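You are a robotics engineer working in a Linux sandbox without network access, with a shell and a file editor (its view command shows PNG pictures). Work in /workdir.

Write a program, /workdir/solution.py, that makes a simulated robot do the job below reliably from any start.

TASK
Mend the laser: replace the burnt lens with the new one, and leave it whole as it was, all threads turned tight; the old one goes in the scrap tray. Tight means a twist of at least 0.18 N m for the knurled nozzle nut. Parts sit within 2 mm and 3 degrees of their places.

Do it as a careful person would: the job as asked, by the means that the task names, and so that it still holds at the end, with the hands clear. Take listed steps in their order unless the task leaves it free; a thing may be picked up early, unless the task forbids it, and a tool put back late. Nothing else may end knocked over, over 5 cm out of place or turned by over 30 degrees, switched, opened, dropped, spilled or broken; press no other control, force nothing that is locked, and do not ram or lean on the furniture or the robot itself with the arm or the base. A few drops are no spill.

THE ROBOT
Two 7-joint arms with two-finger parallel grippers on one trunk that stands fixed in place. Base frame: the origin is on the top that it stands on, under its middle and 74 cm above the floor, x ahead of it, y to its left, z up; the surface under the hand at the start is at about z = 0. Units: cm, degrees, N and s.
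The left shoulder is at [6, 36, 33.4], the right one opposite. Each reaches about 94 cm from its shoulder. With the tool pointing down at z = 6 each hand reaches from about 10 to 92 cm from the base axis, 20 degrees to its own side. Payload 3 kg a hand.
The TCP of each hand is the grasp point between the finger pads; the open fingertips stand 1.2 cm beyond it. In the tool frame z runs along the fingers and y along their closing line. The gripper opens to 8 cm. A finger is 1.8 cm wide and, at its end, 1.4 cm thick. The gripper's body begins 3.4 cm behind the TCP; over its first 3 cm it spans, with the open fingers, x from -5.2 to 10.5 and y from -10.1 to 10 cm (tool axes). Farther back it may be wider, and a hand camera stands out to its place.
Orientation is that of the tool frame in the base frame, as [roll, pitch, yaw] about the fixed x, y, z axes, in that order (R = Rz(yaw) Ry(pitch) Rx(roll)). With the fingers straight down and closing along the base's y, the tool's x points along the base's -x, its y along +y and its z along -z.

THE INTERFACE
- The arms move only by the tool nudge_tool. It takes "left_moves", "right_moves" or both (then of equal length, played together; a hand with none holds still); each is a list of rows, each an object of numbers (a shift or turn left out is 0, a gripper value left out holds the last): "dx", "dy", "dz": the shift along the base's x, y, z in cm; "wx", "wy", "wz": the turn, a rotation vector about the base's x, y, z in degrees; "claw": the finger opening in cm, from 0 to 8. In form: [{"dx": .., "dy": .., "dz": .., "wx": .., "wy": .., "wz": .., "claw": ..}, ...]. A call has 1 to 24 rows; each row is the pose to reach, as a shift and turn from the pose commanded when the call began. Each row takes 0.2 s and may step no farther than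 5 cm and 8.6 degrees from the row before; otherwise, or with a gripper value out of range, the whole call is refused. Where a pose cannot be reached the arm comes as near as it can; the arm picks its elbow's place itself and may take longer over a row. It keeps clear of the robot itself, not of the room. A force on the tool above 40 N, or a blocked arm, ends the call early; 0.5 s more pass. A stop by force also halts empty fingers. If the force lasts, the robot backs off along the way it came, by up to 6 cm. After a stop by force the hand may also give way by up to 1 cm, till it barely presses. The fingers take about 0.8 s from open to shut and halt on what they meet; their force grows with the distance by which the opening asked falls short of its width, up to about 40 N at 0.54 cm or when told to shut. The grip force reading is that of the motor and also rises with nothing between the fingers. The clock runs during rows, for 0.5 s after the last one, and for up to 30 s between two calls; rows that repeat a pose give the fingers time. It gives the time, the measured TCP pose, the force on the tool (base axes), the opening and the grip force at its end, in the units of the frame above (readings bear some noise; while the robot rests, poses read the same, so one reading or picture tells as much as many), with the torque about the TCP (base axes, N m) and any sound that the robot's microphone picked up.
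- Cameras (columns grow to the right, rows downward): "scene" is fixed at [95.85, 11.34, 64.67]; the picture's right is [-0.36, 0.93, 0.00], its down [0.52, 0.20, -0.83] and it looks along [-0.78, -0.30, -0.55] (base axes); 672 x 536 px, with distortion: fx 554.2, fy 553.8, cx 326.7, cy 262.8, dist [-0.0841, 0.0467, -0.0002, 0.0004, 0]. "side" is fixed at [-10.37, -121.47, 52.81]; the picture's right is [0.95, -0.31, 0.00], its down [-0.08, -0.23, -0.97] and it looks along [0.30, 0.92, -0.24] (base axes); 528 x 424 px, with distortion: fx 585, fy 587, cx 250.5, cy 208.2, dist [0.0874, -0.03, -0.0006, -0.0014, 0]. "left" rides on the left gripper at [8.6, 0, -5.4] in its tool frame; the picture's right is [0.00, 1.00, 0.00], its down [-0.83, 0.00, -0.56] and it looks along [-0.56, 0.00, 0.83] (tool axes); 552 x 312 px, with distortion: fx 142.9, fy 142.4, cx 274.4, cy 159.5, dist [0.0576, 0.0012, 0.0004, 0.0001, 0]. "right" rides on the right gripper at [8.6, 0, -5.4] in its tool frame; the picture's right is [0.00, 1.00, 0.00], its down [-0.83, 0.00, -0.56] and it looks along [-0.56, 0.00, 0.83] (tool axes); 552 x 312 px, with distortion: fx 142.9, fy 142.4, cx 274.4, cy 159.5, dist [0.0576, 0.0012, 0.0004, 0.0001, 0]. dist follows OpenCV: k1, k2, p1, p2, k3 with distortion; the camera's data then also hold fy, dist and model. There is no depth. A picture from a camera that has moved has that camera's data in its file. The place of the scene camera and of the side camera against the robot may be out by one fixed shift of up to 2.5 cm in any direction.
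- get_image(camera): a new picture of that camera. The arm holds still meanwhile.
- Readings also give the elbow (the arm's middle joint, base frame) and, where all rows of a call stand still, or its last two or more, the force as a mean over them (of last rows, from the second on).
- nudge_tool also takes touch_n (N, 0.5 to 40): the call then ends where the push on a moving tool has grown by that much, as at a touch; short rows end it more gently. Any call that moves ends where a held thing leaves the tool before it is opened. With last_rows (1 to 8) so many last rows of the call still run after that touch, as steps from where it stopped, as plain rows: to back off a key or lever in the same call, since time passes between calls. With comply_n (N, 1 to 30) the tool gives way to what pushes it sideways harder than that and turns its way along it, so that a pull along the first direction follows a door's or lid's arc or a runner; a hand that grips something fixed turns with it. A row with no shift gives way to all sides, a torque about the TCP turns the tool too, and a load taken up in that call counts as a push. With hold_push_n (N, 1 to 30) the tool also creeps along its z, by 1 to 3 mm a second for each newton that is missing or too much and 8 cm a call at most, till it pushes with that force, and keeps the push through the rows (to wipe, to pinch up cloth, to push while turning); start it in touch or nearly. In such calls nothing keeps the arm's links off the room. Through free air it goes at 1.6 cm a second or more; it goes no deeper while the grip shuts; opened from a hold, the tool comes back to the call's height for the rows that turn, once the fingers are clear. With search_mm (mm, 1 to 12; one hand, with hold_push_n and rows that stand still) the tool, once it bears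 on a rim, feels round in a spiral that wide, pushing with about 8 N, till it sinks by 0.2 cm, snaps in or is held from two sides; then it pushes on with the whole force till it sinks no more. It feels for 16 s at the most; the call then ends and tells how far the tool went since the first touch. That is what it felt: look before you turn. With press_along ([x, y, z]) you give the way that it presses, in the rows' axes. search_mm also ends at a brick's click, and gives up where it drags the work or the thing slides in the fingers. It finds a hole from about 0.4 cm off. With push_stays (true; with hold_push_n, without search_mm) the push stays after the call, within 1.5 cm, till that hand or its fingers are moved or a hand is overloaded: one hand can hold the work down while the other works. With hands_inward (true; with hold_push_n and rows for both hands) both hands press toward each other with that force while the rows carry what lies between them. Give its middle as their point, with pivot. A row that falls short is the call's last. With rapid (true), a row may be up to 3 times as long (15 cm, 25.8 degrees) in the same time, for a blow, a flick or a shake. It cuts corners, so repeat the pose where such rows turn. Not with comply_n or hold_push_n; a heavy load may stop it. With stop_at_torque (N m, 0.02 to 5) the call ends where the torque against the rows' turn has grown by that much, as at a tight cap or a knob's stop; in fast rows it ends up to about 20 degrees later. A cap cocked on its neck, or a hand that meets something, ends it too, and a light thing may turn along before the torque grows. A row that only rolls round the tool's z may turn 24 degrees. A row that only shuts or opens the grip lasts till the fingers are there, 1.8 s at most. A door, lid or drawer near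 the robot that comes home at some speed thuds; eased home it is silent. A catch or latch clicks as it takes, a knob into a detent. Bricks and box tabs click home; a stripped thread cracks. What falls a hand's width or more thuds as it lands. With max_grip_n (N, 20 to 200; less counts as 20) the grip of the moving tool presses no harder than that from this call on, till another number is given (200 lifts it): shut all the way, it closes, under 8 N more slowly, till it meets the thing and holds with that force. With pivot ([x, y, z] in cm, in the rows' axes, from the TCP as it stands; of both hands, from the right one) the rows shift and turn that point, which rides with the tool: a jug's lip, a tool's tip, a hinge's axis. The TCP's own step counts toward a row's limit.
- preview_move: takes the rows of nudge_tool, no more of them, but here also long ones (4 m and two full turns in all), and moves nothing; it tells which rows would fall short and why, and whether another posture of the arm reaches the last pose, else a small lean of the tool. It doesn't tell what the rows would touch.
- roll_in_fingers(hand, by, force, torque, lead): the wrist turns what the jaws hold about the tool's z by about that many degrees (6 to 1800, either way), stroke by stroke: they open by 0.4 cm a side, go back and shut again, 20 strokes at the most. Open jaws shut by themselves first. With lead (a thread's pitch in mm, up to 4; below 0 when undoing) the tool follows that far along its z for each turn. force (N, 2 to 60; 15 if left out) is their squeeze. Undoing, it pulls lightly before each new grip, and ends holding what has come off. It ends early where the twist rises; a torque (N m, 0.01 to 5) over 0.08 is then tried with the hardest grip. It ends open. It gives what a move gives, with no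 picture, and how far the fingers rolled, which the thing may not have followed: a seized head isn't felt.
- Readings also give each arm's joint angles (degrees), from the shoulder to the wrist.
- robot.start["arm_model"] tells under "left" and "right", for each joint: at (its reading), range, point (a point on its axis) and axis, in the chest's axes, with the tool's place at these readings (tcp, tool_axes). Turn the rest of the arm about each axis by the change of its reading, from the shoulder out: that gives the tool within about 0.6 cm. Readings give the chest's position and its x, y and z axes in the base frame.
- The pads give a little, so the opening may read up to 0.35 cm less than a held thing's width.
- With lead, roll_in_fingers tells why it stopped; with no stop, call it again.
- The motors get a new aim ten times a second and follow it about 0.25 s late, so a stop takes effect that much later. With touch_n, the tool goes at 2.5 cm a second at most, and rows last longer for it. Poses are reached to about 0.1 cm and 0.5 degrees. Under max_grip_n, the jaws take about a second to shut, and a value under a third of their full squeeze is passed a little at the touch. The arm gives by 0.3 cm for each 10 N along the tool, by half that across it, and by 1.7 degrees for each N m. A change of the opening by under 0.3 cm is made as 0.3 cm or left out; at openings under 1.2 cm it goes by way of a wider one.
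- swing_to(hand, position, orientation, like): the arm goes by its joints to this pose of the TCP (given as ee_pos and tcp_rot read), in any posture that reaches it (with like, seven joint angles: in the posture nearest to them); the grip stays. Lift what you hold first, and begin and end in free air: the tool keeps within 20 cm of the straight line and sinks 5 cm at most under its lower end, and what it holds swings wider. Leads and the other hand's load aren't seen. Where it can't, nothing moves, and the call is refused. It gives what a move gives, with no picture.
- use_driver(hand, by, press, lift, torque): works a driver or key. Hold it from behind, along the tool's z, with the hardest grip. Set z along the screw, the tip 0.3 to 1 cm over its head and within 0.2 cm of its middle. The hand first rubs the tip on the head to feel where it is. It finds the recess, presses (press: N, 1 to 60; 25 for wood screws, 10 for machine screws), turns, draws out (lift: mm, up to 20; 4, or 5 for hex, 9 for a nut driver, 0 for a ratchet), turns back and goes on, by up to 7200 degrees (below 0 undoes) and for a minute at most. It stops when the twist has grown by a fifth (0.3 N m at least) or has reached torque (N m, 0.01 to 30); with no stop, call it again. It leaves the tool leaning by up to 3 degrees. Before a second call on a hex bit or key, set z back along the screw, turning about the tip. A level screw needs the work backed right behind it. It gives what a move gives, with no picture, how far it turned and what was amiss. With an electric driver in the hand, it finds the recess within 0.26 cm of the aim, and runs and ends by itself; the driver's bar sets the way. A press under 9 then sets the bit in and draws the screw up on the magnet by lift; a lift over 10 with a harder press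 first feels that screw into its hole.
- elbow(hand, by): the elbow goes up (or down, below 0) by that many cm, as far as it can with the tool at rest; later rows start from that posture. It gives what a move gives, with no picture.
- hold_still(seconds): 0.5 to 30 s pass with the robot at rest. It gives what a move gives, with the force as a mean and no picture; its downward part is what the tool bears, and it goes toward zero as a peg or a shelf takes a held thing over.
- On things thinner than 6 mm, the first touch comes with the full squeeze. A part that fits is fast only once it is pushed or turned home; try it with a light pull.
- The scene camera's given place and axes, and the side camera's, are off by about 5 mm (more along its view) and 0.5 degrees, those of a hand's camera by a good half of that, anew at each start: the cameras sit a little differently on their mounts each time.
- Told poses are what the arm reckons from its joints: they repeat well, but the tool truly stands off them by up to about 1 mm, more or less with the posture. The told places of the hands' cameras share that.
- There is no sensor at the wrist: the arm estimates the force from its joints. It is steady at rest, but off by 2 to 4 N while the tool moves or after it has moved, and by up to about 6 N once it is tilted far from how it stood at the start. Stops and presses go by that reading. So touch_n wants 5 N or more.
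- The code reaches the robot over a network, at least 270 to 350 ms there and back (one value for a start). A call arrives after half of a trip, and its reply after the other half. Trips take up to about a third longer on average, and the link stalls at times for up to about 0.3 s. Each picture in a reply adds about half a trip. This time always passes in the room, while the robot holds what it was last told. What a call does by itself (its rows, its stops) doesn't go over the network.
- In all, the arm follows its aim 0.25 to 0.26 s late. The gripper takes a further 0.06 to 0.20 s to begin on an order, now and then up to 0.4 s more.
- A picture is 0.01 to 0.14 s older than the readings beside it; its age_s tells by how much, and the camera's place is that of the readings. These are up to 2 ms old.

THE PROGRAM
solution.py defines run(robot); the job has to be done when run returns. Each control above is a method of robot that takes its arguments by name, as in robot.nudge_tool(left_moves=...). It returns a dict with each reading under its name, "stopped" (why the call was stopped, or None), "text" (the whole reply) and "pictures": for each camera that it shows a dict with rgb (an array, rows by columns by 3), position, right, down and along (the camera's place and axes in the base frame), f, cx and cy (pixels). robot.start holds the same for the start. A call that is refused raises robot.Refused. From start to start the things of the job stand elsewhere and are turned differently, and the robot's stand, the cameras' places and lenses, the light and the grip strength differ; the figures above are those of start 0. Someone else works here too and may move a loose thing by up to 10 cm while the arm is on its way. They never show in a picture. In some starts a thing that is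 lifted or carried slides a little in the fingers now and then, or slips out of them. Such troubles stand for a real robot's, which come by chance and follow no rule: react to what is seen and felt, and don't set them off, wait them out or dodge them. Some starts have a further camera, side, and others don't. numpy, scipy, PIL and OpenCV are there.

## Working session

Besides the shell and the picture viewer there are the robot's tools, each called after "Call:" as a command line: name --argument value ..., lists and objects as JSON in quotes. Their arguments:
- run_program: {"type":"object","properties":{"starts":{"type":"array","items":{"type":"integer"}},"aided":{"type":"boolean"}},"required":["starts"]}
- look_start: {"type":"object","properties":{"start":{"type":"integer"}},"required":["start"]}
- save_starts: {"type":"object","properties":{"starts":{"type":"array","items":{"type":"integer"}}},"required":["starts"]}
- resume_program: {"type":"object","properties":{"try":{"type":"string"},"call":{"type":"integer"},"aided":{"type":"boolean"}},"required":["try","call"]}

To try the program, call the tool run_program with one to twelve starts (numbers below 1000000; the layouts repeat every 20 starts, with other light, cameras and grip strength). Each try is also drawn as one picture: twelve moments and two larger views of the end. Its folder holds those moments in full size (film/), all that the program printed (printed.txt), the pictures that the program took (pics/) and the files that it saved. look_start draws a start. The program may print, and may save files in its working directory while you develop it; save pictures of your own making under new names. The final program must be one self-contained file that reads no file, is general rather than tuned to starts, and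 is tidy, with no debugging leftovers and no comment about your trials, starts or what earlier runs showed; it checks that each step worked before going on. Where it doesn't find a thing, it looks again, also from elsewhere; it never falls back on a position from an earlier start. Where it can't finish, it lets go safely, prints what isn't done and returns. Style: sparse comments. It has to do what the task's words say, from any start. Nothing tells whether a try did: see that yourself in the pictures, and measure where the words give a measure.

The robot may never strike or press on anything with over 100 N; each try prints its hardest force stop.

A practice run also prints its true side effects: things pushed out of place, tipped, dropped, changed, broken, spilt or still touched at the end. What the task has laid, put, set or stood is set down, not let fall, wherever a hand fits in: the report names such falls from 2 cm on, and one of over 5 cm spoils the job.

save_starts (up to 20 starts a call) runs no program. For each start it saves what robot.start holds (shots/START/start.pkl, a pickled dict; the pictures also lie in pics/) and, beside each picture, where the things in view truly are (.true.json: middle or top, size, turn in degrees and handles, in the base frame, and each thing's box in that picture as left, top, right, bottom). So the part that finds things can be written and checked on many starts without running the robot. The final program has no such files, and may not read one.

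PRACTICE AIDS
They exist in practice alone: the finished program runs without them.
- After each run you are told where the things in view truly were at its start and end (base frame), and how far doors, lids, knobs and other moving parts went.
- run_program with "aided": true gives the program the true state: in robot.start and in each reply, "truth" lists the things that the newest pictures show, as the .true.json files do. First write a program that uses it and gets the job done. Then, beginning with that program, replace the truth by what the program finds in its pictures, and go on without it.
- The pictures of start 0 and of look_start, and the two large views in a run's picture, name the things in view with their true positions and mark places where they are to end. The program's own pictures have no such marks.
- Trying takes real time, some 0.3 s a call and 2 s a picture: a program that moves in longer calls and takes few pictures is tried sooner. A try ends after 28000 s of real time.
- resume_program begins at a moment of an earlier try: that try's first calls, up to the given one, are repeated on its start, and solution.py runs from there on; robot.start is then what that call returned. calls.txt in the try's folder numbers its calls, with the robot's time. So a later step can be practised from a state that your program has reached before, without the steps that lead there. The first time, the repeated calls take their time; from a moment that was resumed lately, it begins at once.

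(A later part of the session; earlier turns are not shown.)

```bash
cd /workdir; cat src/f_job.py
```

```text
# ---------------------------------------------------------------- the job

class Part:
    """A loose thing. place is its pose in the head; pose is where it was last known to be."""

    def __init__(self, name, kind, place=None, entry=0.0):
        self.name, self.kind, self.place, self.entry = name, kind, place, entry
        self.pose = None
        self.fitted = False
        self.grips_tried = []

    def waist(self):
        return apply(self.pose, (0, 0, self.kind.waist))

    def stands(self):
        return tilt_of(self.pose) < 0.5 and abs(self.pose[2, 3]) < 0.05


class Job:
    def __init__(self, robot):
        readings = dict(robot.start)
        self.robot = robot
        self.arms = [Arm(robot, side, readings) for side in ("left", "right")]
        self.arm = self.main = None
        self.room = Room()
        self.head = None
        self.nuts = [Part("nozzle nut", NUT, place, STUD_TOP - NUT_Z) for place in NUT_PLACES]
        self.plate = Part("gas nozzle", PLATE, PLATE_PLACE, STUD_TOP - PLATE_Z)
        self.ring = Part("pressure ring", RING, pose((0, 0, RING_Z)), 0.6)
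        self.burnt = Part("burnt lens", BURNT, pose((0, 0, LENS_Z)), 0.6)
        self.lens = Part("new lens", LENS, pose((0, 0, LENS_Z)), 0.6)
        self.tray = Part("scrap tray", TRAY)
        self.parts = self.nuts + [self.plate, self.ring, self.burnt, self.lens, self.tray]

    def steps(self):
        yield "find the laser head, the new lens and the scrap tray", self.survey
        for part in self.nuts + [self.plate, self.ring]:
            yield f"take off the {part.name}", lambda p=part: self.transfer(p, self.main, self.park)
        yield "put the burnt lens in the scrap tray", self.scrap
        for part in [self.lens, self.ring, self.plate] + self.nuts[::-1]:
            yield f"fit the {part.name}", lambda p=part: self.transfer(p, self.main, self.install)
        yield "check the head", self.finish

    # ---- getting about

    def other(self, arm):
        return self.arms[arm is self.arms[0]]

    def use(self, arm):
        """Make arm the working one, with the other out of its way."""
        if arm is not self.arm:
            idle = self.other(arm)
            idle.rise_to(32)
            rest = Arm.REST[idle.side]
            idle.move(tool_pose(rest, idle.bearing(rest)), 4.8)
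            self.arm = arm

    def look(self):
        view = self.arm.look()
        self.room.note(view)
        return view

    def obstacles(self, but=None):
        parts = [p for p in self.parts if p.pose is not None and p is not but]
        return [(BODY, self.head)] + [(p.kind, p.pose) for p in parts]

    def map_room(self, but=None):
        known = but is not None and but.pose is not None
        self.room.build(self.obstacles(but), [(but.kind, but.pose)] if known else [])

    def hand_points(self, opening):
        arm = self.arm
        load = [apply(arm.held, skin(arm.part.kind.solids, 0.6))] if arm.part else []
        return np.vstack([skin(fingers(opening), 0.8), HAND_SKIN] + load)

    def route(self, goal):
        """Waypoints of the lowest clear way to goal: up, across, down."""
        start = self.arm.tool
        points = self.hand_points(self.arm.opening)
        ends = [self.room.clearance(apply(T, points)) for T in (start, goal)]
        margin = np.clip(min(ends) - 0.1, 0.9, 1.6)
        for height in np.arange(min(start[2, 3], goal[2, 3]), 36, 1.0):
            up, over = (raised(T, max(height - T[2, 3], 0)) for T in (start, goal))
            across = [up] + self.arm.line(over, 1.5, up)
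            if all(self.room.clearance(apply(T, points)) >= margin for T in across):
                break
        return [up] * bool(height > start[2, 3]) + [over] + [goal] * bool(height > goal[2, 3])

    def travel(self, goal):
        for T in self.route(goal):
            self.arm.move(T, 3.0 if self.arm.part else 4.5)
        if not self.arm.part:
            self.arm.lift_elbow()

    def handiest(self, point, yaws):
        return max((tool_pose(point, yaw) for yaw in yaws), key=lambda T: self.arm.wrist_turn(T)[1])

    def awkwardness(self, T):
        """How near a pose brings the arm to its limits, the other arm or the middle post."""
        arm = self.arm
        wrist, spare = apply(T, (0, 0, -25)), arm.wrist_turn(T)[1]
        if spare < 12 or not 28 < arm.radius(wrist) < 82:
            return np.inf
        return (0.25 * max(25 - self.other(arm).radius(wrist), 0) + 0.25 * max(17 - norm(wrist[:2]), 0)
                + 0.02 * max(45 - spare, 0))

    def first_reachable(self, options, hover):
        """The cheapest of (cost, tool pose, ...) that the arm can get to from above."""
        tried = []
        for cost, T, *rest in sorted(options, key=lambda option: option[0]):
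            if cost == np.inf or len(tried) == 20:
                break
            if not any(alike(T, other) for other in tried):
                tried.append(T)
                if self.arm.can_follow(self.route(raised(T, hover)) + [T]):
                    return T, *rest
        return None

    # ---- finding things

    def overviews(self, around=None):
        """Pairs of opposite pictures, first over a point and then over the whole bench."""
        arm = self.arm
        places = [(32, 0, 40), (24, -14, 32), (34, 18, 32), (40, -26, 34), (18, 4, 32)]
        if around is not None:
            places.insert(0, (around[0], around[1], 30))
        for place in places:
            place = arm.within_reach(np.array(place, float))
            goal = tool_pose(place, arm.bearing(place) + 45 * arm.wrist_sign)
            arm.rise_to(30)
            if arm.can_follow([goal]):
                arm.move(goal)
                arm.lift_elbow()
                first = self.look()
                arm.roll(-180 * arm.wrist_sign)
                yield [first, self.look()]

    def close_views(self, part, point):
        """Three pictures from round a point, taken as near as the hand can turn there."""
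        arm = self.arm
        self.map_room(part)
        hand = self.hand_points(arm.opening)[::2]
        sweep = np.vstack([apply(tool_pose((0, 0, 0), yaw), hand) for yaw in range(0, 360, 30)])
        shifts = np.vstack([np.zeros((1, 3)), circle(5, 0, 8), circle(10, 0, 8)])
        options = []
        for shift in shifts:
            for height in np.arange(7, 24, 1.5):
                place = arm.within_reach(point + shift + (0, 0, height))
                if self.room.clearance(place + sweep) >= 1.3:
                    goal = tool_pose(place, arm.bearing(place) + 75 * arm.wrist_sign)
                    options.append((height + norm((place - point)[:2]) + 6 * self.awkwardness(goal), goal))
                    break
        for _, goal in sorted(options, key=lambda option: option[0])[:8]:
            turned = [goal @ pose(turn=(0, 0, k * 120 * arm.wrist_sign)) for k in (1, 2)]
            if arm.can_follow(self.route(goal) + turned):
                self.travel(goal)
                views = [self.look()]
                for _ in turned:
                    arm.roll(-120 * arm.wrist_sign)
                    views.append(self.look())
                return views
        return []

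    def resting_places(self, part):
        """Where the waist of a loose part may be: on the table, in the tray or on the head."""
        self.map_room(part)
        table = grid(np.arange(-12, 72, 0.5), np.arange(-60, 60, 0.5), part.kind.waist)
        above = apply(self.head, grid(np.arange(-9, 13, 0.5), np.arange(-11, 11.1, 0.5), np.arange(2, 15)))
        above = above[distance_to(self.obstacles(part), above) < part.kind.waist + 1.8]
        centres = np.r_[table[~self.room.deep_in_mound(table)], above]
        centres = centres[distance_to(self.obstacles(part), centres) > 0.2]
        for twin in self.nuts if part.kind is NUT else []:
            if twin is not part:
                centres = centres[norm(centres - twin.waist(), axis=1) > 2.3]
        return centres

    def examine(self, part, point, far_views=()):
        """Set the part's pose if a close look shows it near a point."""
        views = self.close_views(part, point) or far_views
        centres = self.resting_places(part)
        centres = centres[norm((centres - point)[:, :2], axis=1) < 5]
        for centre in islice(patches(views, part.kind, centres), 2):
            T, support = fit_lying(views, part.kind, centre, self.obstacles(part))
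            if support > 0.53:
                part.pose, part.fitted = T, False
                return True
        return False

    def hunt(self, part, views=None):
        examined = []
        around = None if part.pose is None else part.waist()
        for views in chain([views] if views else [], self.overviews(around)):
            for point in islice(patches(views, part.kind, self.resting_places(part)), 3):
                if all(norm(point - other) > 2 for other in examined):
                    examined.append(point)
                    if self.examine(part, point, views):
                        return
        raise GiveUp(f"the {part.name} is nowhere to be seen")

    def follow(self, part):
        """Correct the pose of an upright part from one picture; False if it is not there."""
        view, kind = self.look(), part.kind
        slack = ON_TABLE[:5] + (1e-3 if kind.round else 5,)
        fits = [fit([view], [(kind, np.eye(4))], pose(shift) @ part.pose, slack, self.obstacles(part))
                for shift in np.r_[np.zeros((1, 3)), circle(0.5, 0, 4)]]
        T, support = max(fits, key=lambda found: found.support)
        if support < 0.55 or norm((T - part.pose)[:3, 3]) > 1.0:
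            return False
        part.pose = T
        return True

    def find_tray(self, views):
        T, score = search(views, TRAY, (30, 0), 48)
        if score > 0.6:
            self.tray.pose = T
        return score > 0.6

    def hunt_tray(self):
        around = None if self.tray.pose is None else self.tray.pose[:3, 3]
        if not any(self.find_tray(views) for views in self.overviews(around)):
            raise GiveUp("the scrap tray is nowhere to be seen")

    def survey(self):
        self.use(self.arms[0])
        for views in self.overviews():
            self.head, score = search(views, HEAD, (30, 0), 48)
            if score > 0.65:
                break
        else:
            raise GiveUp("the laser head is nowhere to be seen")
        self.head = fit(views, WHOLE_HEAD, self.head, reaches=(3, 2, 1.5)).pose
        self.note_fitted(self.parts[:5])
        self.main = min(self.arms, key=lambda arm: abs(arm.radius(self.head[:3, 3]) - 50))
        self.use(self.main)
        views += self.calibrate()
        if not self.find_tray(views):
            self.hunt_tray()
        self.hunt(self.lens, views)

    def note_fitted(self, parts):
        for part in parts:
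            part.pose, part.fitted = self.head @ part.place, True

    def calibrate(self):
        """Opposite views of the head give its place and the camera's mounting error together."""
        arm = self.arm
        self.map_room()
        middle = self.handiest(apply(self.head, (0, 0, 19)), yaw_of(self.head) + np.array([-90, 90]))
        self.travel(middle @ pose(turn=(0, 0, 89)))
        views = [self.look()]
        for _ in range(2):
            arm.roll(89)
            views.append(self.look())
        self.head, support = fit(views, WHOLE_HEAD, self.head, calibrate=True,
                                 reaches=(6, 4, 3, 2, 1.5, 1.5))
        if support < 0.6:
            raise GiveUp("the laser head does not look as expected")
        self.note_fitted(self.parts[:5])
        arm.open(NUT_OPENING)
        close_up = tool_pose(apply(self.nuts[0].pose, (0, 0, 3.6)), yaw_of(arm.tool))
        arm.move(raised(close_up, 19 - close_up[2, 3]))
        arm.move(close_up, 2.0)
        views.append(arm.look())
        arm.roll(-178)
        views.append(arm.look())
        self.head = fit(views, WHOLE_HEAD, self.head, calibrate=True, reaches=(3, 2, 1.5, 1.5)).pose
        self.note_fitted(self.parts[:5])
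        return views[:3]

    def measure_grip(self, part):
        """Update how the part sits in the fingers: most likely it has only slid down, if at all."""
        arm = self.arm
        view = arm.look()
        spin = 1e-3 if part.kind.round else 5
        slid, moved = (fit([view], [(part.kind, arm.held)], view.tool, slack, reaches=(7, 5, 3, 2, 1.5, 1.5))
                       for slack in ((1e-3, 0.15, 0.6, 1e-3, 1e-3, spin), (0.6, 0.15, 0.6, 0.3, 12, spin)))
        T, support = moved if slid.support < min(0.6, moved.support - 0.15) else slid
        if support < 0.45:
            raise Mishap(f"the {part.name} is not where it should be in the fingers")
        arm.held = inv(view.tool) @ T @ arm.held

    def is_seated(self, part, view):
        place = self.head @ part.place
        slack = (0.3, 0.3, 0.3, 3, 3, 1e-3 if part.kind.round else 3)
        T, support = fit([view], [(part.kind, np.eye(4))], place, slack, self.obstacles(part),
                         reaches=(4, 3, 2, 1.5))
        error = inv(place) @ T
        return support > 0.45 and norm(error[:3, 3]) < 0.3 and tilt_of(error) < 3.5

    # ---- taking things

    def transfer(self, part, arm, put):
        """Take a part from wherever it is until put has dealt with it."""
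        upset = False
        for _ in range(14):
            try:
                if upset:
                    self.recover(part)
                upset = False
                self.use(arm)
                if part.fitted:
                    self.take_out(part)
                elif not self.pick_up(part):
                    self.relay(part)
                    continue
                if put(part):
                    return
            except Mishap as mishap:
                print(f"{mishap}; trying again")
                upset = True
        raise GiveUp(f"the {part.name} could not be handled")

    def relay(self, part):
        """Have the other arm bring a part that this one cannot get at."""
        self.use(self.other(self.arm))
        if not self.pick_up(part):
            raise GiveUp(f"there is no clear way to the {part.name}")
        self.park(part, self.arms)

    def recover(self, part):
        arm = self.arm
        if arm.holding():
            arm.move(raised(arm.tool, 3), 0.5, touch_n=15)
            self.park(part)
            return
        if arm.part:
            part.pose = upright(arm.tool[:3, 3] * (1, 1, 0))
        arm.open(max(arm.opening, part.kind.width + 0.65))
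        arm.slide(raised(arm.tool, 4), 2.0)
        seat = self.head @ part.place
        if norm((seat - arm.tool)[:2, 3]) < 2 and self.is_seated(part, self.look()):
            self.note_fitted([part])
            return
        self.hunt(part)
        error = inv(seat) @ part.pose
        threaded = part.kind is NUT and error[2, 3] < THREAD_DEPTH + 0.3
        if norm(error[:2, 3]) < 0.3 and tilt_of(error) < 6 and (threaded or abs(error[2, 3]) < 0.3):
< truncated lines 338-373 >
...descend_onto(goal)

    def take_out(self, part):
        arm = self.arm
        self.approach_fitted(part)
        if part.kind is NUT:
            self.unscrew(part)
        else:
            self.grip(part, part.kind.width - 0.35)
        part.fitted = False
        arm.move(raised(arm.tool, part.entry + (0.3 if part.kind is NUT else 1.8)), 0.4, touch_n=15)

    def unscrew(self, nut):
        arm = self.arm
        for rise in np.arange(1, 20) * PITCH * arm.STROKE / 360:
            arm.regrip(1, ABOVE_NOZZLE)
            arm.stroke(arm.STROKE)
            if rise > 0.9 * THREAD_DEPTH:
                nut.pose = raised(self.head @ nut.place, THREAD_DEPTH)
                self.note_held(nut)
                if arm.pulls_free(1.0):
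                    return
        raise GiveUp("a nut does not come off")

    def grips(self, part):
        """Ways to take a loose part, as (cost, tool pose, width); the cheapest set it upright."""
        kind, axis, waist = part.kind, part.pose[:3, 2], part.waist()
        body = apply(part.pose, skin(kind.solids, 0.5))
        habit = yaw_of(self.head) + 90 if kind.round else yaw_of(part.pose)
        for lean in (0, -12, MIN_LEAN, 12, 25, 40):
            for yaw in np.arange(0, 360, 10) + (habit if tilt_of(part.pose) < 5 else yaw_of(part.pose)):
                T = tool_pose(waist, yaw, lean)
                width, needed = kind.width, righting_lean(inv(T) @ part.pose)
                cost = 0.08 * abs(needed - np.clip(needed, MIN_LEAN, 60)) + 3 * (abs(needed) > 5)
                if abs(T[:3, 1] @ axis) > 0.25:
                    if not kind.round:
                        continue
                    width, cost = 2 * abs((body - waist) @ T[:3, 1]).max(), 14
                cost += 0.01 * abs(lean) + 0.002 * abs(wrap(2 * (yaw - habit))) + 2 * abs(T[:3, 1] @ axis)
                depth = (kind.grip_z - kind.waist) * abs(T[:3, 2] @ axis)
                lowest = apply(T, self.hand_points(width))[:, 2].min()
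                depth = max(depth, (0.12 - lowest) / -T[2, 2])
                for shallower in (0, 0.5) if waist[2] > 2.8 or depth < 0.6 else (0,):
                    grip = T @ pose((0, 0, -depth - shallower))
                    if min(s.distance(apply(inv(grip), body)).min() for s in PALM + HAND_CAMERA) > 0.15:
                        yield cost + 2 * shallower, grip, width

    def plan_pick(self, part):
        """A clear, reachable grip and the opening for it, or None."""
        self.map_room(part)
        options = []
        for cost, T, width in self.grips(part):
            cost += self.awkwardness(T) + 4 * sum(alike(T, other) for other in part.grips_tried)
            if cost == np.inf:
                continue
            palm = min(self.room.clearance(apply(raised(T, dz), HAND_SKIN)) for dz in (0, 2, 4.5, 8))
            for opening in (width + 1.5, width + 0.6) if palm > 0.25 else ():
                tips = min(self.room.clearance(apply(raised(T, dz), skin(fingers(opening), 0.6)))
                           for dz in (0, 1.5, 3))
                if tips > 0.1:
                    options.append((cost - min(palm, 2.5) - 1.5 * min(tips, 1) - opening + width, T, opening))
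        return self.first_reachable(options, 4)

    def pick_up(self, part):
        arm, kind = self.arm, part.kind
        for looked_again in (False, True):
            plan = self.plan_pick(part)
            if plan is None:
                return False
            goal, opening = plan
            part.grips_tried.append(goal)
            expected = part.pose
            top = apply(expected, skin(kind.solids))[:, 2].max()
            arm.spread(opening)
            self.travel(raised(goal, top + 2.8 - goal[2, 3]))
            if not part.stands() or self.follow(part) or looked_again:
                break
            self.hunt(part)
        self.descend_onto(part.pose @ inv(expected) @ goal)
        self.grip(part, kind.width - 0.35 if part.stands() else 1.2)
        part.grips_tried.clear()
        arm.move(raised(arm.tool, 3), 0.5, touch_n=15)
        return True

    # ---- putting things down

    def setting_pose(self, lean):
        """The tool's pose that sets its load down at the origin, and how far the load then falls."""
        arm = self.arm
        T = tool_pose((0, 0, 0), 0, lean)
        load = apply(T @ arm.held, skin(arm.part.kind.solids, 0.5))[:, 2].min()
        lowest = min(apply(T, self.hand_points(arm.opening))[:, 2].min(), load)
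        waist = apply(T @ arm.held, (0, 0, arm.part.kind.waist))
        return pose((-waist[0], -waist[1], -lowest)) @ T, load - lowest

    def plan_spot(self, part, arms, lean):
        """A tool pose that sets the held part on bare table, where arms can take it again."""
        arm, steep = self.arm, lean > 25
        setting = self.setting_pose(lean)[0]
        spots = grid(np.arange(10, 58, 2), np.arange(-44, 45, 2), 0)
        spots = spots[self.room.clearance(spots[:, None] + circle(1.5, 0.5, 8)) > 2]
        cost = norm((spots - arm.tool[:3, 3])[:, :2], axis=1) + 3 * np.maximum(19 - norm(spots, axis=1), 0)
        for a in arms:
            cost += 6 * np.maximum((40 if steep else 35) - a.radius(spots), 0)
            cost += 6 * np.maximum(a.radius(spots) - 68, 0)
            cost += 3 * np.maximum(28 - self.other(a).radius(spots), 0)
        for thing in (self.lens, self.tray):
            if thing is not part and not thing.fitted:
                apart = norm(spots - thing.pose[:3, 3], axis=1)
                cost += 3 * np.maximum((15 if part is self.plate else 10) - apart, 0)
        hands = [apply(setting, self.hand_points(part.kind.width + 1.5))]
        hands += [apply(tool_pose((0, 0, part.kind.grip_z), 0, again), self.hand_points(8)[:-1:2])
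                  for again in ([0, MIN_LEAN] if steep else [0])]
        points = np.vstack(hands)
        options = []
        for yaw in yaw_of(arm.tool) + np.arange(-180, 180, 20):
            inward = abs(wrap(yaw - np.array([arm.bearing(spot) for spot in spots])))
            some = np.nonzero((inward < 45) | (not steep))[0]
            some = some[np.argsort(cost[some])[:150]]
            room = self.room.clearance(spots[some, None] + apply(upright((0, 0, 0), yaw), points[::2]))
            for i, clear in zip(some[room > 1.0], room[room > 1.0]):
                T = upright(spots[i], yaw) @ setting
                turn = 0.3 * inward[i] if steep else 0.08 * abs(arm.wrist_turn(T)[0])
                options.append((cost[i] - 6 * min(clear, 2.8) + turn + 6 * self.awkwardness(T), T))
        return self.first_reachable(options, 3)

    def set_down(self, part, goal, opening):
        arm = self.arm
        arm.move(raised(goal, 1.5), 0.5, touch_n=8)
        if arm.lower(goal, beyond=0.6) > 1.3:
            raise Mishap(f"something is under the {part.name}")
        part.pose = arm.tool @ arm.held
        arm.open(opening)
        arm.move(raised(arm.tool, max(part.kind.height - part.kind.grip_z + 2.5, 4.5)), 1.5)

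    def park(self, part, arms=None):
        """Set the held part on the table, leaning to right it; tells whether it then stands."""
        arm = self.arm
        self.map_room(part)
        lean = present = righting_lean(inv(arm.tool))
        if arm.holds_squarely():
            lean = np.clip(righting_lean(arm.held), MIN_LEAN, 66)
            while lean > 45 and self.setting_pose(lean)[1] > 0.9:
                lean -= 2
        plan = self.plan_spot(part, arms or [arm], lean) or self.plan_spot(part, [arm], present)
        if plan is None:
            raise GiveUp(f"there is no room to set the {part.name} down")
        level = tilt_of(plan[0] @ arm.held) < 3 and arm.holds_squarely()
        self.travel(raised(plan[0], 3))
        self.set_down(part, plan[0], part.kind.width + 1.5)
        if level:
            part.pose = upright(part.pose[:3, 3] * (1, 1, 0), yaw_of(part.pose))
        if not (level and self.follow(part) or self.examine(part, part.waist())):
            self.hunt(part)
        return tilt_of(part.pose) < 10

    def scrap(self):
        carrier = min(self.arms, key=lambda arm: abs(arm.radius(self.tray.pose[:3, 3]) - 58))
        if carrier.radius(self.head[:3, 3]) < 32:
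            self.transfer(self.burnt, self.main, lambda part: self.park(part, self.arms))
        self.use(carrier)
        self.hunt_tray()
        self.transfer(self.burnt, carrier, self.discard)

    def plan_discard(self):
        arm = self.arm
        self.map_room(self.burnt)
        points = self.hand_points(BURNT.width + 0.7)
        options = []
        for lean in (0, 12, -12):
            for yaw in yaw_of(self.tray.pose) + np.arange(0, 360, 15):
                for shift in grid((-1.5, 0, 1.5), (-1.5, 0, 1.5), TRAY_FLOOR):
                    T = upright(apply(self.tray.pose, shift), yaw) @ pose(turn=(0, lean, 0)) @ inv(arm.held)
                    T = raised(T, 2.6 * np.sin(np.radians(abs(lean))))
                    room = self.room.clearance(apply(raised(T, 1.2), points))
                    if room > 0.4:
                        turn = abs(arm.wrist_turn(T)[0])
                        options.append((0.15 * abs(lean) + 0.6 * self.awkwardness(T) - 2 * room
                                        + 0.2 * norm(shift) + 0.003 * turn, T))
        plan = self.first_reachable(options, 4)
        if plan is None:
            raise Mishap("there is no clear way into the scrap tray")
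        return plan[0]

    def discard(self, part):
        arm, tray = self.arm, self.tray
        if tilt_of(arm.held) < 155 or not arm.holds_squarely():
            self.park(part)
            return False
        for _ in range(4):
            goal, expected = self.plan_discard(), tray.pose
            self.travel(raised(goal, 4))
            if not self.find_tray([self.look()]):
                self.park(part)
                self.hunt_tray()
                return False
            if norm((tray.pose - expected)[:3, 3]) < 1.0:
                break
        else:
            raise Mishap("the scrap tray keeps being elsewhere")
        self.set_down(part, goal, part.kind.width + 0.7)
        part.pose = upright(np.r_[part.pose[:2, 3], TRAY_FLOOR])
        if not self.follow(part):
            self.hunt(part)
        x, y, z = apply(inv(tray.pose), part.waist())
        return abs(x) < 4 and abs(y) < 5 and z < 2

    # ---- rebuilding

    def install(self, part):
        arm = self.arm
        if not arm.holds_upright():
            self.park(part)
            return False
        place = self.head @ part.place
        if part.kind.round:
            place = upright(place[:3, 3], yaw_of(arm.tool if part.kind is NUT else self.head_grip(part)))
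        if arm.wrist_turn(place @ inv(arm.held))[1] < 15:
            place = place @ upright((0, 0, 0), 180)
        rest = THREAD_DEPTH if part.kind is NUT else 0.0
        self.map_room(part)
        self.travel(raised(place @ inv(arm.held), part.entry + 1.8))
        if part.kind is NUT:
            arm.roll(arm.wind_up_angle(-1))
            place = upright(place[:3, 3], yaw_of(arm.tool))
        for attempt in range(3):
            self.measure_grip(part)
            if not arm.holds_upright():
                self.park(part)
                return False
            goal = tool_pose((place @ inv(arm.held))[:3, 3], yaw_of(place @ inv(arm.held)))
            arm.settle(raised(goal, part.entry + 0.3))
            gap = arm.lower(raised(goal, rest))
            if gap > 0.22:
                gap = arm.feel_in(raised(goal, rest), 2 + attempt)
                gap = arm.lower(raised(arm.tool, -gap)) if gap > 0.22 else gap
            if gap <= 0.22:
                break
            arm.move(raised(goal, part.entry + 1.8), 0.5)
        else:
            raise Mishap(f"the {part.name} does not go into its place")
        if part.kind is NUT:
            self.screw_on(part)
        else:
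            arm.open(part.kind.width + 1.0)
        self.note_fitted([part])
        arm.move(raised(arm.tool, part.kind.height - part.kind.grip_z + 3.2), 1.0)
        if part.kind is NUT:
            arm.roll(arm.wrist_turn(self.head_grip(part))[0])
        if not self.is_seated(part, self.look()):
            raise Mishap(f"the {part.name} does not sit right")
        return True

    def screw_on(self, nut):
        arm = self.arm
        for _ in range(3):
            arm.nudge([{"dz": -0.1}])
            start = arm.tool
            arm.stroke(-arm.STROKE)
            if not arm.pulls_free(0.5):
                break
            arm.roll(arm.wind_up_angle(-1))
            arm.lower(start)
        else:
            raise Mishap("the nut's thread does not catch")
        arm.open(NUT_OPENING)
        self.note_fitted([nut])
        arm.settle(tool_pose(self.head_grip(nut)[:3, 3], yaw_of(arm.tool)), 0.06)
        for _ in range(int(360 * THREAD_DEPTH / PITCH / arm.STROKE) - 1):
            arm.regrip(-1, ABOVE_NOZZLE)
            arm.stroke(-arm.STROKE, stop_at_torque=3 * TIGHT)
        self.tighten()

    def tighten(self):
        """Turn on in short steps until the nut keeps withstanding the twist as the pads creep round it."""
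        arm, withstood = self.arm, []
        for _ in range(5):
            arm.regrip(-1, ABOVE_NOZZLE)
            for _ in range(int(arm.STROKE / 20)):
                arm.stroke(-20, step=11)
                withstood.append(arm.twist() >= TIGHT)
                if sum(withstood[-7:]) >= 3:
                    arm.open(NUT_OPENING)
                    return
        raise GiveUp("a nut does not come tight")

    def finish(self):
        """The first nut is tried again, since the second may have eased it."""
        nut = self.nuts[1]
        self.approach_fitted(nut)
        self.tighten()
        self.arm.move(raised(self.arm.tool, 7), 1.5)
        self.arm.roll(self.arm.wrist_turn(self.head_grip(nut))[0])
        view = self.look()
        for part in self.nuts + [self.plate]:
            if not self.is_seated(part, view):
                raise GiveUp(f"the {part.name} does not sit right")

    def let_go(self):
        arm = self.arm
        if arm is None:
            return
        try:
            if arm.holding():
                self.park(arm.part)
        except (Mishap, GiveUp, self.robot.Refused) as trouble:
            print(trouble)
        still_held, arm.part = arm.holding(), None
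        if still_held:
            arm.slide(raised(arm.tool, 1.3 - arm.tool[2, 3]), 0.5, touch_n=8)
        arm.open(min(arm.opening + 0.7, 8))
        arm.slide(raised(arm.tool, max(26 - arm.tool[2, 3], 0)), 2.5)


def run(robot):
    job = Job(robot)
    steps = list(job.steps())
    for i, (_, step) in enumerate(steps):
        try:
            step()
        except (Mishap, GiveUp, robot.Refused) as trouble:
            print(f"Stopped: {trouble}. Not done: " + "; ".join(name for name, _ in steps[i:]))
            break
    else:
        print("The lens is replaced and the head is whole and tight.")
    job.let_go()
```

```bash
cd /workdir; sed -n 330,378p src/f_job.py; cat src/b_shapes.py
```

```text
        seat = self.head @ part.place
        if norm((seat - arm.tool)[:2, 3]) < 2 and self.is_seated(part, self.look()):
            self.note_fitted([part])
            return
        self.hunt(part)
        error = inv(seat) @ part.pose
        threaded = part.kind is NUT and error[2, 3] < THREAD_DEPTH + 0.3
        if norm(error[:2, 3]) < 0.3 and tilt_of(error) < 6 and (threaded or abs(error[2, 3]) < 0.3):
            self.note_fitted([part])

    def grip(self, part, least_width):
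        arm = self.arm
        arm.close()
        if not least_width < arm.opening < part.kind.width + 0.25:
            raise Mishap(f"the fingers missed the {part.name}")
        self.note_held(part)

    def note_held(self, part):
        arm, kind = self.arm, part.kind
        arm.part, arm.held, arm.width = part, inv(arm.tool) @ part.pose, arm.opening
        if kind.round and arm.holds_squarely():
            waist = apply(arm.held, (0, 0, kind.waist)) * (1, 0, 1)
            arm.held = pose(waist, (0, 180 - righting_lean(arm.held), 0)) @ pose((0, 0, -kind.waist))

    def head_grip(self, part):
        """The tool's pose at a fitted part: across the head, clear of the studs, for lens and ring."""
        across = 0 if part.kind in (NUT, PLATE) else 90
        point = apply(self.head @ part.place, (0, 0, part.kind.grip_z))
        if part.kind is NUT:
            point[2] = ABOVE_NOZZLE
        return self.handiest(point, yaw_of(self.head) + across + np.array([0, 180]))

    def descend_onto(self, goal):
        arm = self.arm
        arm.move(raised(goal, 0.5), 0.5, touch_n=8)
        arm.move(goal, 0.15, touch_n=6)
        arm.settle(goal, 0.08)

    def approach_fitted(self, part):
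        goal = self.head_grip(part)
        self.map_room()
        self.arm.spread(NUT_OPENING if part.kind is NUT else part.kind.width + 1.2)
        self.travel(raised(goal, part.pose[2, 3] + part.kind.height + 3.2 - goal[2, 3]))
        self.descend_onto(goal)

    def take_out(self, part):
        arm = self.arm
        self.approach_fitted(part)
        if part.kind is NUT:
# ---------------------------------------------------------------- shapes

class Solid:
    def contains(self, P, grow=0.0):
        return self.overshoot(P).max(-1) < grow

    def distance(self, P):
        q = self.overshoot(P)
        return norm(np.maximum(q, 0), axis=-1) + np.minimum(q.max(-1), 0)


class Box(Solid):
    def __init__(self, lo, hi, edges="top"):
        self.lo, self.hi, self.edges = np.minimum(lo, hi), np.maximum(lo, hi), edges

    def overshoot(self, P):
        return np.maximum(self.lo - P, P - self.hi)

    def skin(self, spacing):
        P = grid(*(np.linspace(a, b, int((b - a) / spacing) + 2) for a, b in zip(self.lo, self.hi)))
        return P[~self.contains(P, -0.01)]

    def outline(self, eye, edges):
        """Points and tangents along the rims."""
        for z in [self.hi[2]] * ("top" in edges) + [self.lo[2]] * ("bottom" in edges):
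            for k in (0, 1):
                along = np.arange(self.lo[k] + 0.4, self.hi[k] - 0.3, 0.3)
                for side in (self.lo, self.hi):
                    P = np.tile([side[0], side[1], z], (len(along), 1)).astype(float)
                    P[:, k] = along
                    yield P, np.tile(np.eye(3)[k], (len(along), 1))


class Round(Solid):
    """An upright cylinder or cone, with an optional bore."""

    def __init__(self, z0, z1, r0, r1=None, y=0.0, bore=0.0, edges=ALL_EDGES):
        self.z0, self.z1, self.r0, self.r1 = z0, z1, r0, r0 if r1 is None else r1
        self.y, self.bore, self.edges = y, bore, edges
        self.lo, self.hi = np.array([-r0, y - r0, z0]), np.array([r0, y + r0, z1])

    def radius(self, z):
        return np.interp(z, (self.z0, self.z1), (self.r0, self.r1))

    def overshoot(self, P):
        z = P[..., 2]
        return np.stack([np.hypot(P[..., 0], P[..., 1] - self.y) - self.radius(z),
                         np.maximum(self.z0 - z, z - self.z1)], -1)

    def skin(self, spacing):
        return np.vstack([circle(self.radius(z), z, int(6.3 * self.r0 / spacing) + 6, self.y)
                          for z in np.linspace(self.z0, self.z1, int((self.z1 - self.z0) / spacing) + 2)])

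    def outline(self, eye, edges):
        rims = [(self.r1, self.z1), (self.bore, self.z1)] * ("top" in edges)
        rims += [(self.r0, self.z0), (self.bore, self.z0)] * ("bottom" in edges)
        for r, z in rims:
            if r:
                P = circle(r, z, int(14 + 24 * r), self.y)
                yield P, np.c_[self.y - P[:, 1], P[:, 0], np.zeros(len(P))] / r
        slope = (self.r1 - self.r0) / (self.z1 - self.z0)
        cos = (self.r0 + slope * (eye[2] - self.z0)) / np.hypot(eye[0], eye[1] - self.y)
        if "sides" in edges and abs(cos) < 0.9:
            h = np.arange(0.2, self.z1 - self.z0 - 0.1, 0.2)[:, None]
            for a in np.arctan2(eye[1] - self.y, eye[0]) + np.arccos(cos) * np.array([1, -1]):
                out = np.array([np.cos(a), np.sin(a), 0])
                up = slope * out + (0, 0, 1)
                yield self.r0 * out + (0, self.y, self.z0) + h * up, np.tile(up, (len(h), 1))


def skin(solids, spacing=1.2):
    return np.vstack([solid.skin(spacing) for solid in solids])


def distance_to(things, points):
    """The signed distance of points from things given as (kind, pose)."""
    return np.min([solid.distance(apply(inv(T), points)) for kind, T in things for solid in kind.solids], 0)


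class Kind:
    """A kind of thing: its solids and its look as (colour, points).

    A loose part is gripped by its waist, with the TCP at grip_z when it stands. Its look is given
    about the waist, and tilts are the ways in which it may come to lie.
    """

    def __init__(self, solids, look, width=0.0, waist=0.0, grip_z=0.0, tilts=(0,)):
        self.solids, self.look, self.width = solids, look, width
        self.waist, self.grip_z, self.tilts = waist, grip_z, tilts
        self.height = max(s.hi[2] for s in solids)
        self.round = all(isinstance(s, Round) for s in solids)


def patch(colour, inner, outer):
    return [(colour, circle(inner, 0.3, 8)), ("not " + colour, circle(outer, 0, 12))]


NUT = Kind([Round(0, 0.65, 0.75, edges=""), Round(0.65, 1.62, 1.28, edges="bottom sides"),
            Round(1.4, 1.62, 1.24, bore=0.35, edges="top")],
           patch("black", 0.7, 2.2), 2.6, 1.1, 1.6, (0, 44, 90, 180))
RING = Kind([Round(0, 0.6, 2.05, bore=1.5, edges=""), Round(0.6, 1.7, 2.6, bore=1.5)],
            patch("blue", 2.05, 3.8), 5.2, 1.15, 2.0, (0, 45, 90, 180))
CELL = [Round(0, 1.9, 2.6, bore=2.1, edges="top sides")]
LENS = Kind(CELL, patch("glass", 1.2, 3.2), 5.2, 0.95, 1.97, (0, 30, 90))
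BURNT = Kind(CELL, patch("soot", 1.2, 3.6), 5.2, 0.95, 1.97, (0, 30, 90))
PLATE = Kind([Box((-2.7, -6.9, 0), (2.7, 6.9, 0.8)), Round(0.8, 3.1, 1.57, edges="sides"),
              Round(3.1, 6.03, 1.57, 0.63, edges="top sides")],
             patch("copper", 0.8, 4.0), 3.2, 2.6, 2.9, (0, 112))
TRAY = Kind([Box((5.1 * s, -6.5, 0), (5.5 * s, 6.5, 2.8)) for s in (-1, 1)]
            + [Box((-5.5, 6.1 * s, 0), (5.5, 6.5 * s, 2.8)) for s in (-1, 1)]
            + [Box((-5.5, -6.5, 0), (5.5, 6.5, TRAY_FLOOR), "")],
            [("red", grid((-4.6, -2, 2, 4.6), (-5.6, -2, 2, 5.6), 2.6)),
             ("table", np.r_[grid((-6.8, 6.8), (-5, 0, 5), 2), grid((-4, 0, 4), (-7.8, 7.8), 2)])])
BODY = Kind([Box((-6, -10, 0), (6, 10, 0.8)), Box((-4, -7, 0), (4, 7, 6), ""),
             Box((-3.2, -8.2, 0), (3.2, 8.2, 4), ""), Box((4, -1.9, 0), (11.7, 1.9, 5.2), ""),
             Round(6, 6.6, 3.25, edges="")]
            + [Round(6, STUD_TOP, 0.5, y=y, edges="") for y in STUD_YS], [])
HEAD = Kind(BODY.solids + [Round(6, 9, 2.6, edges="")],
            [("copper", circle(0.7, 12.5, 8)),
             ("dim", np.vstack([circle(0.8, 11.4, 8, y) for y in STUD_YS])),
             ("steel", grid((-2.1, 2.1), (-3.6, -2.6, 2.6, 3.6), 9.8)),
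             ("steel", grid((-5.3, 5.3), (-9.3, 9.3), 0.8)),
             ("yellow", grid((10.4, 11), (-0.4, 0.4), 3.6))])
PLATE_PLACE = pose((0, 0, PLATE_Z))
NUT_PLACES = [pose((0, y, NUT_Z)) for y in STUD_YS]
WHOLE_HEAD = [(HEAD, np.eye(4)), (PLATE, PLATE_PLACE)] + [(NUT, p) for p in NUT_PLACES]


def fingers(opening):
    y = opening / 2
    return [box for s in (-1, 1) for box in (
        Box((-0.95, s * (y - 0.05), -1.0), (0.95, s * (y + 1.45), 1.2)),
        Box((-1.05, s * (y + 0.3), -2.0), (1.05, s * (y + 2.2), -0.4)),
        Box((-1.1, s * (y + 0.3), -3.4), (1.1, s * (y + 2.7), -1.6)))]


PALM = [Box((-3.2, -10.2, -12), (3.2, 10.2, -3.4)), Box((-5.3, -2.2, -9), (0, 2.2, -4.5))]
HAND_CAMERA = [Box((6.8, -1.8, -9), (11, 1.8, -4.5)), Box((3, -1, -12), (9, 1, -7))]
HAND_SKIN = np.r_[skin(PALM + HAND_CAMERA), skin([Round(-30, -12, 6.5)], 3)]
```

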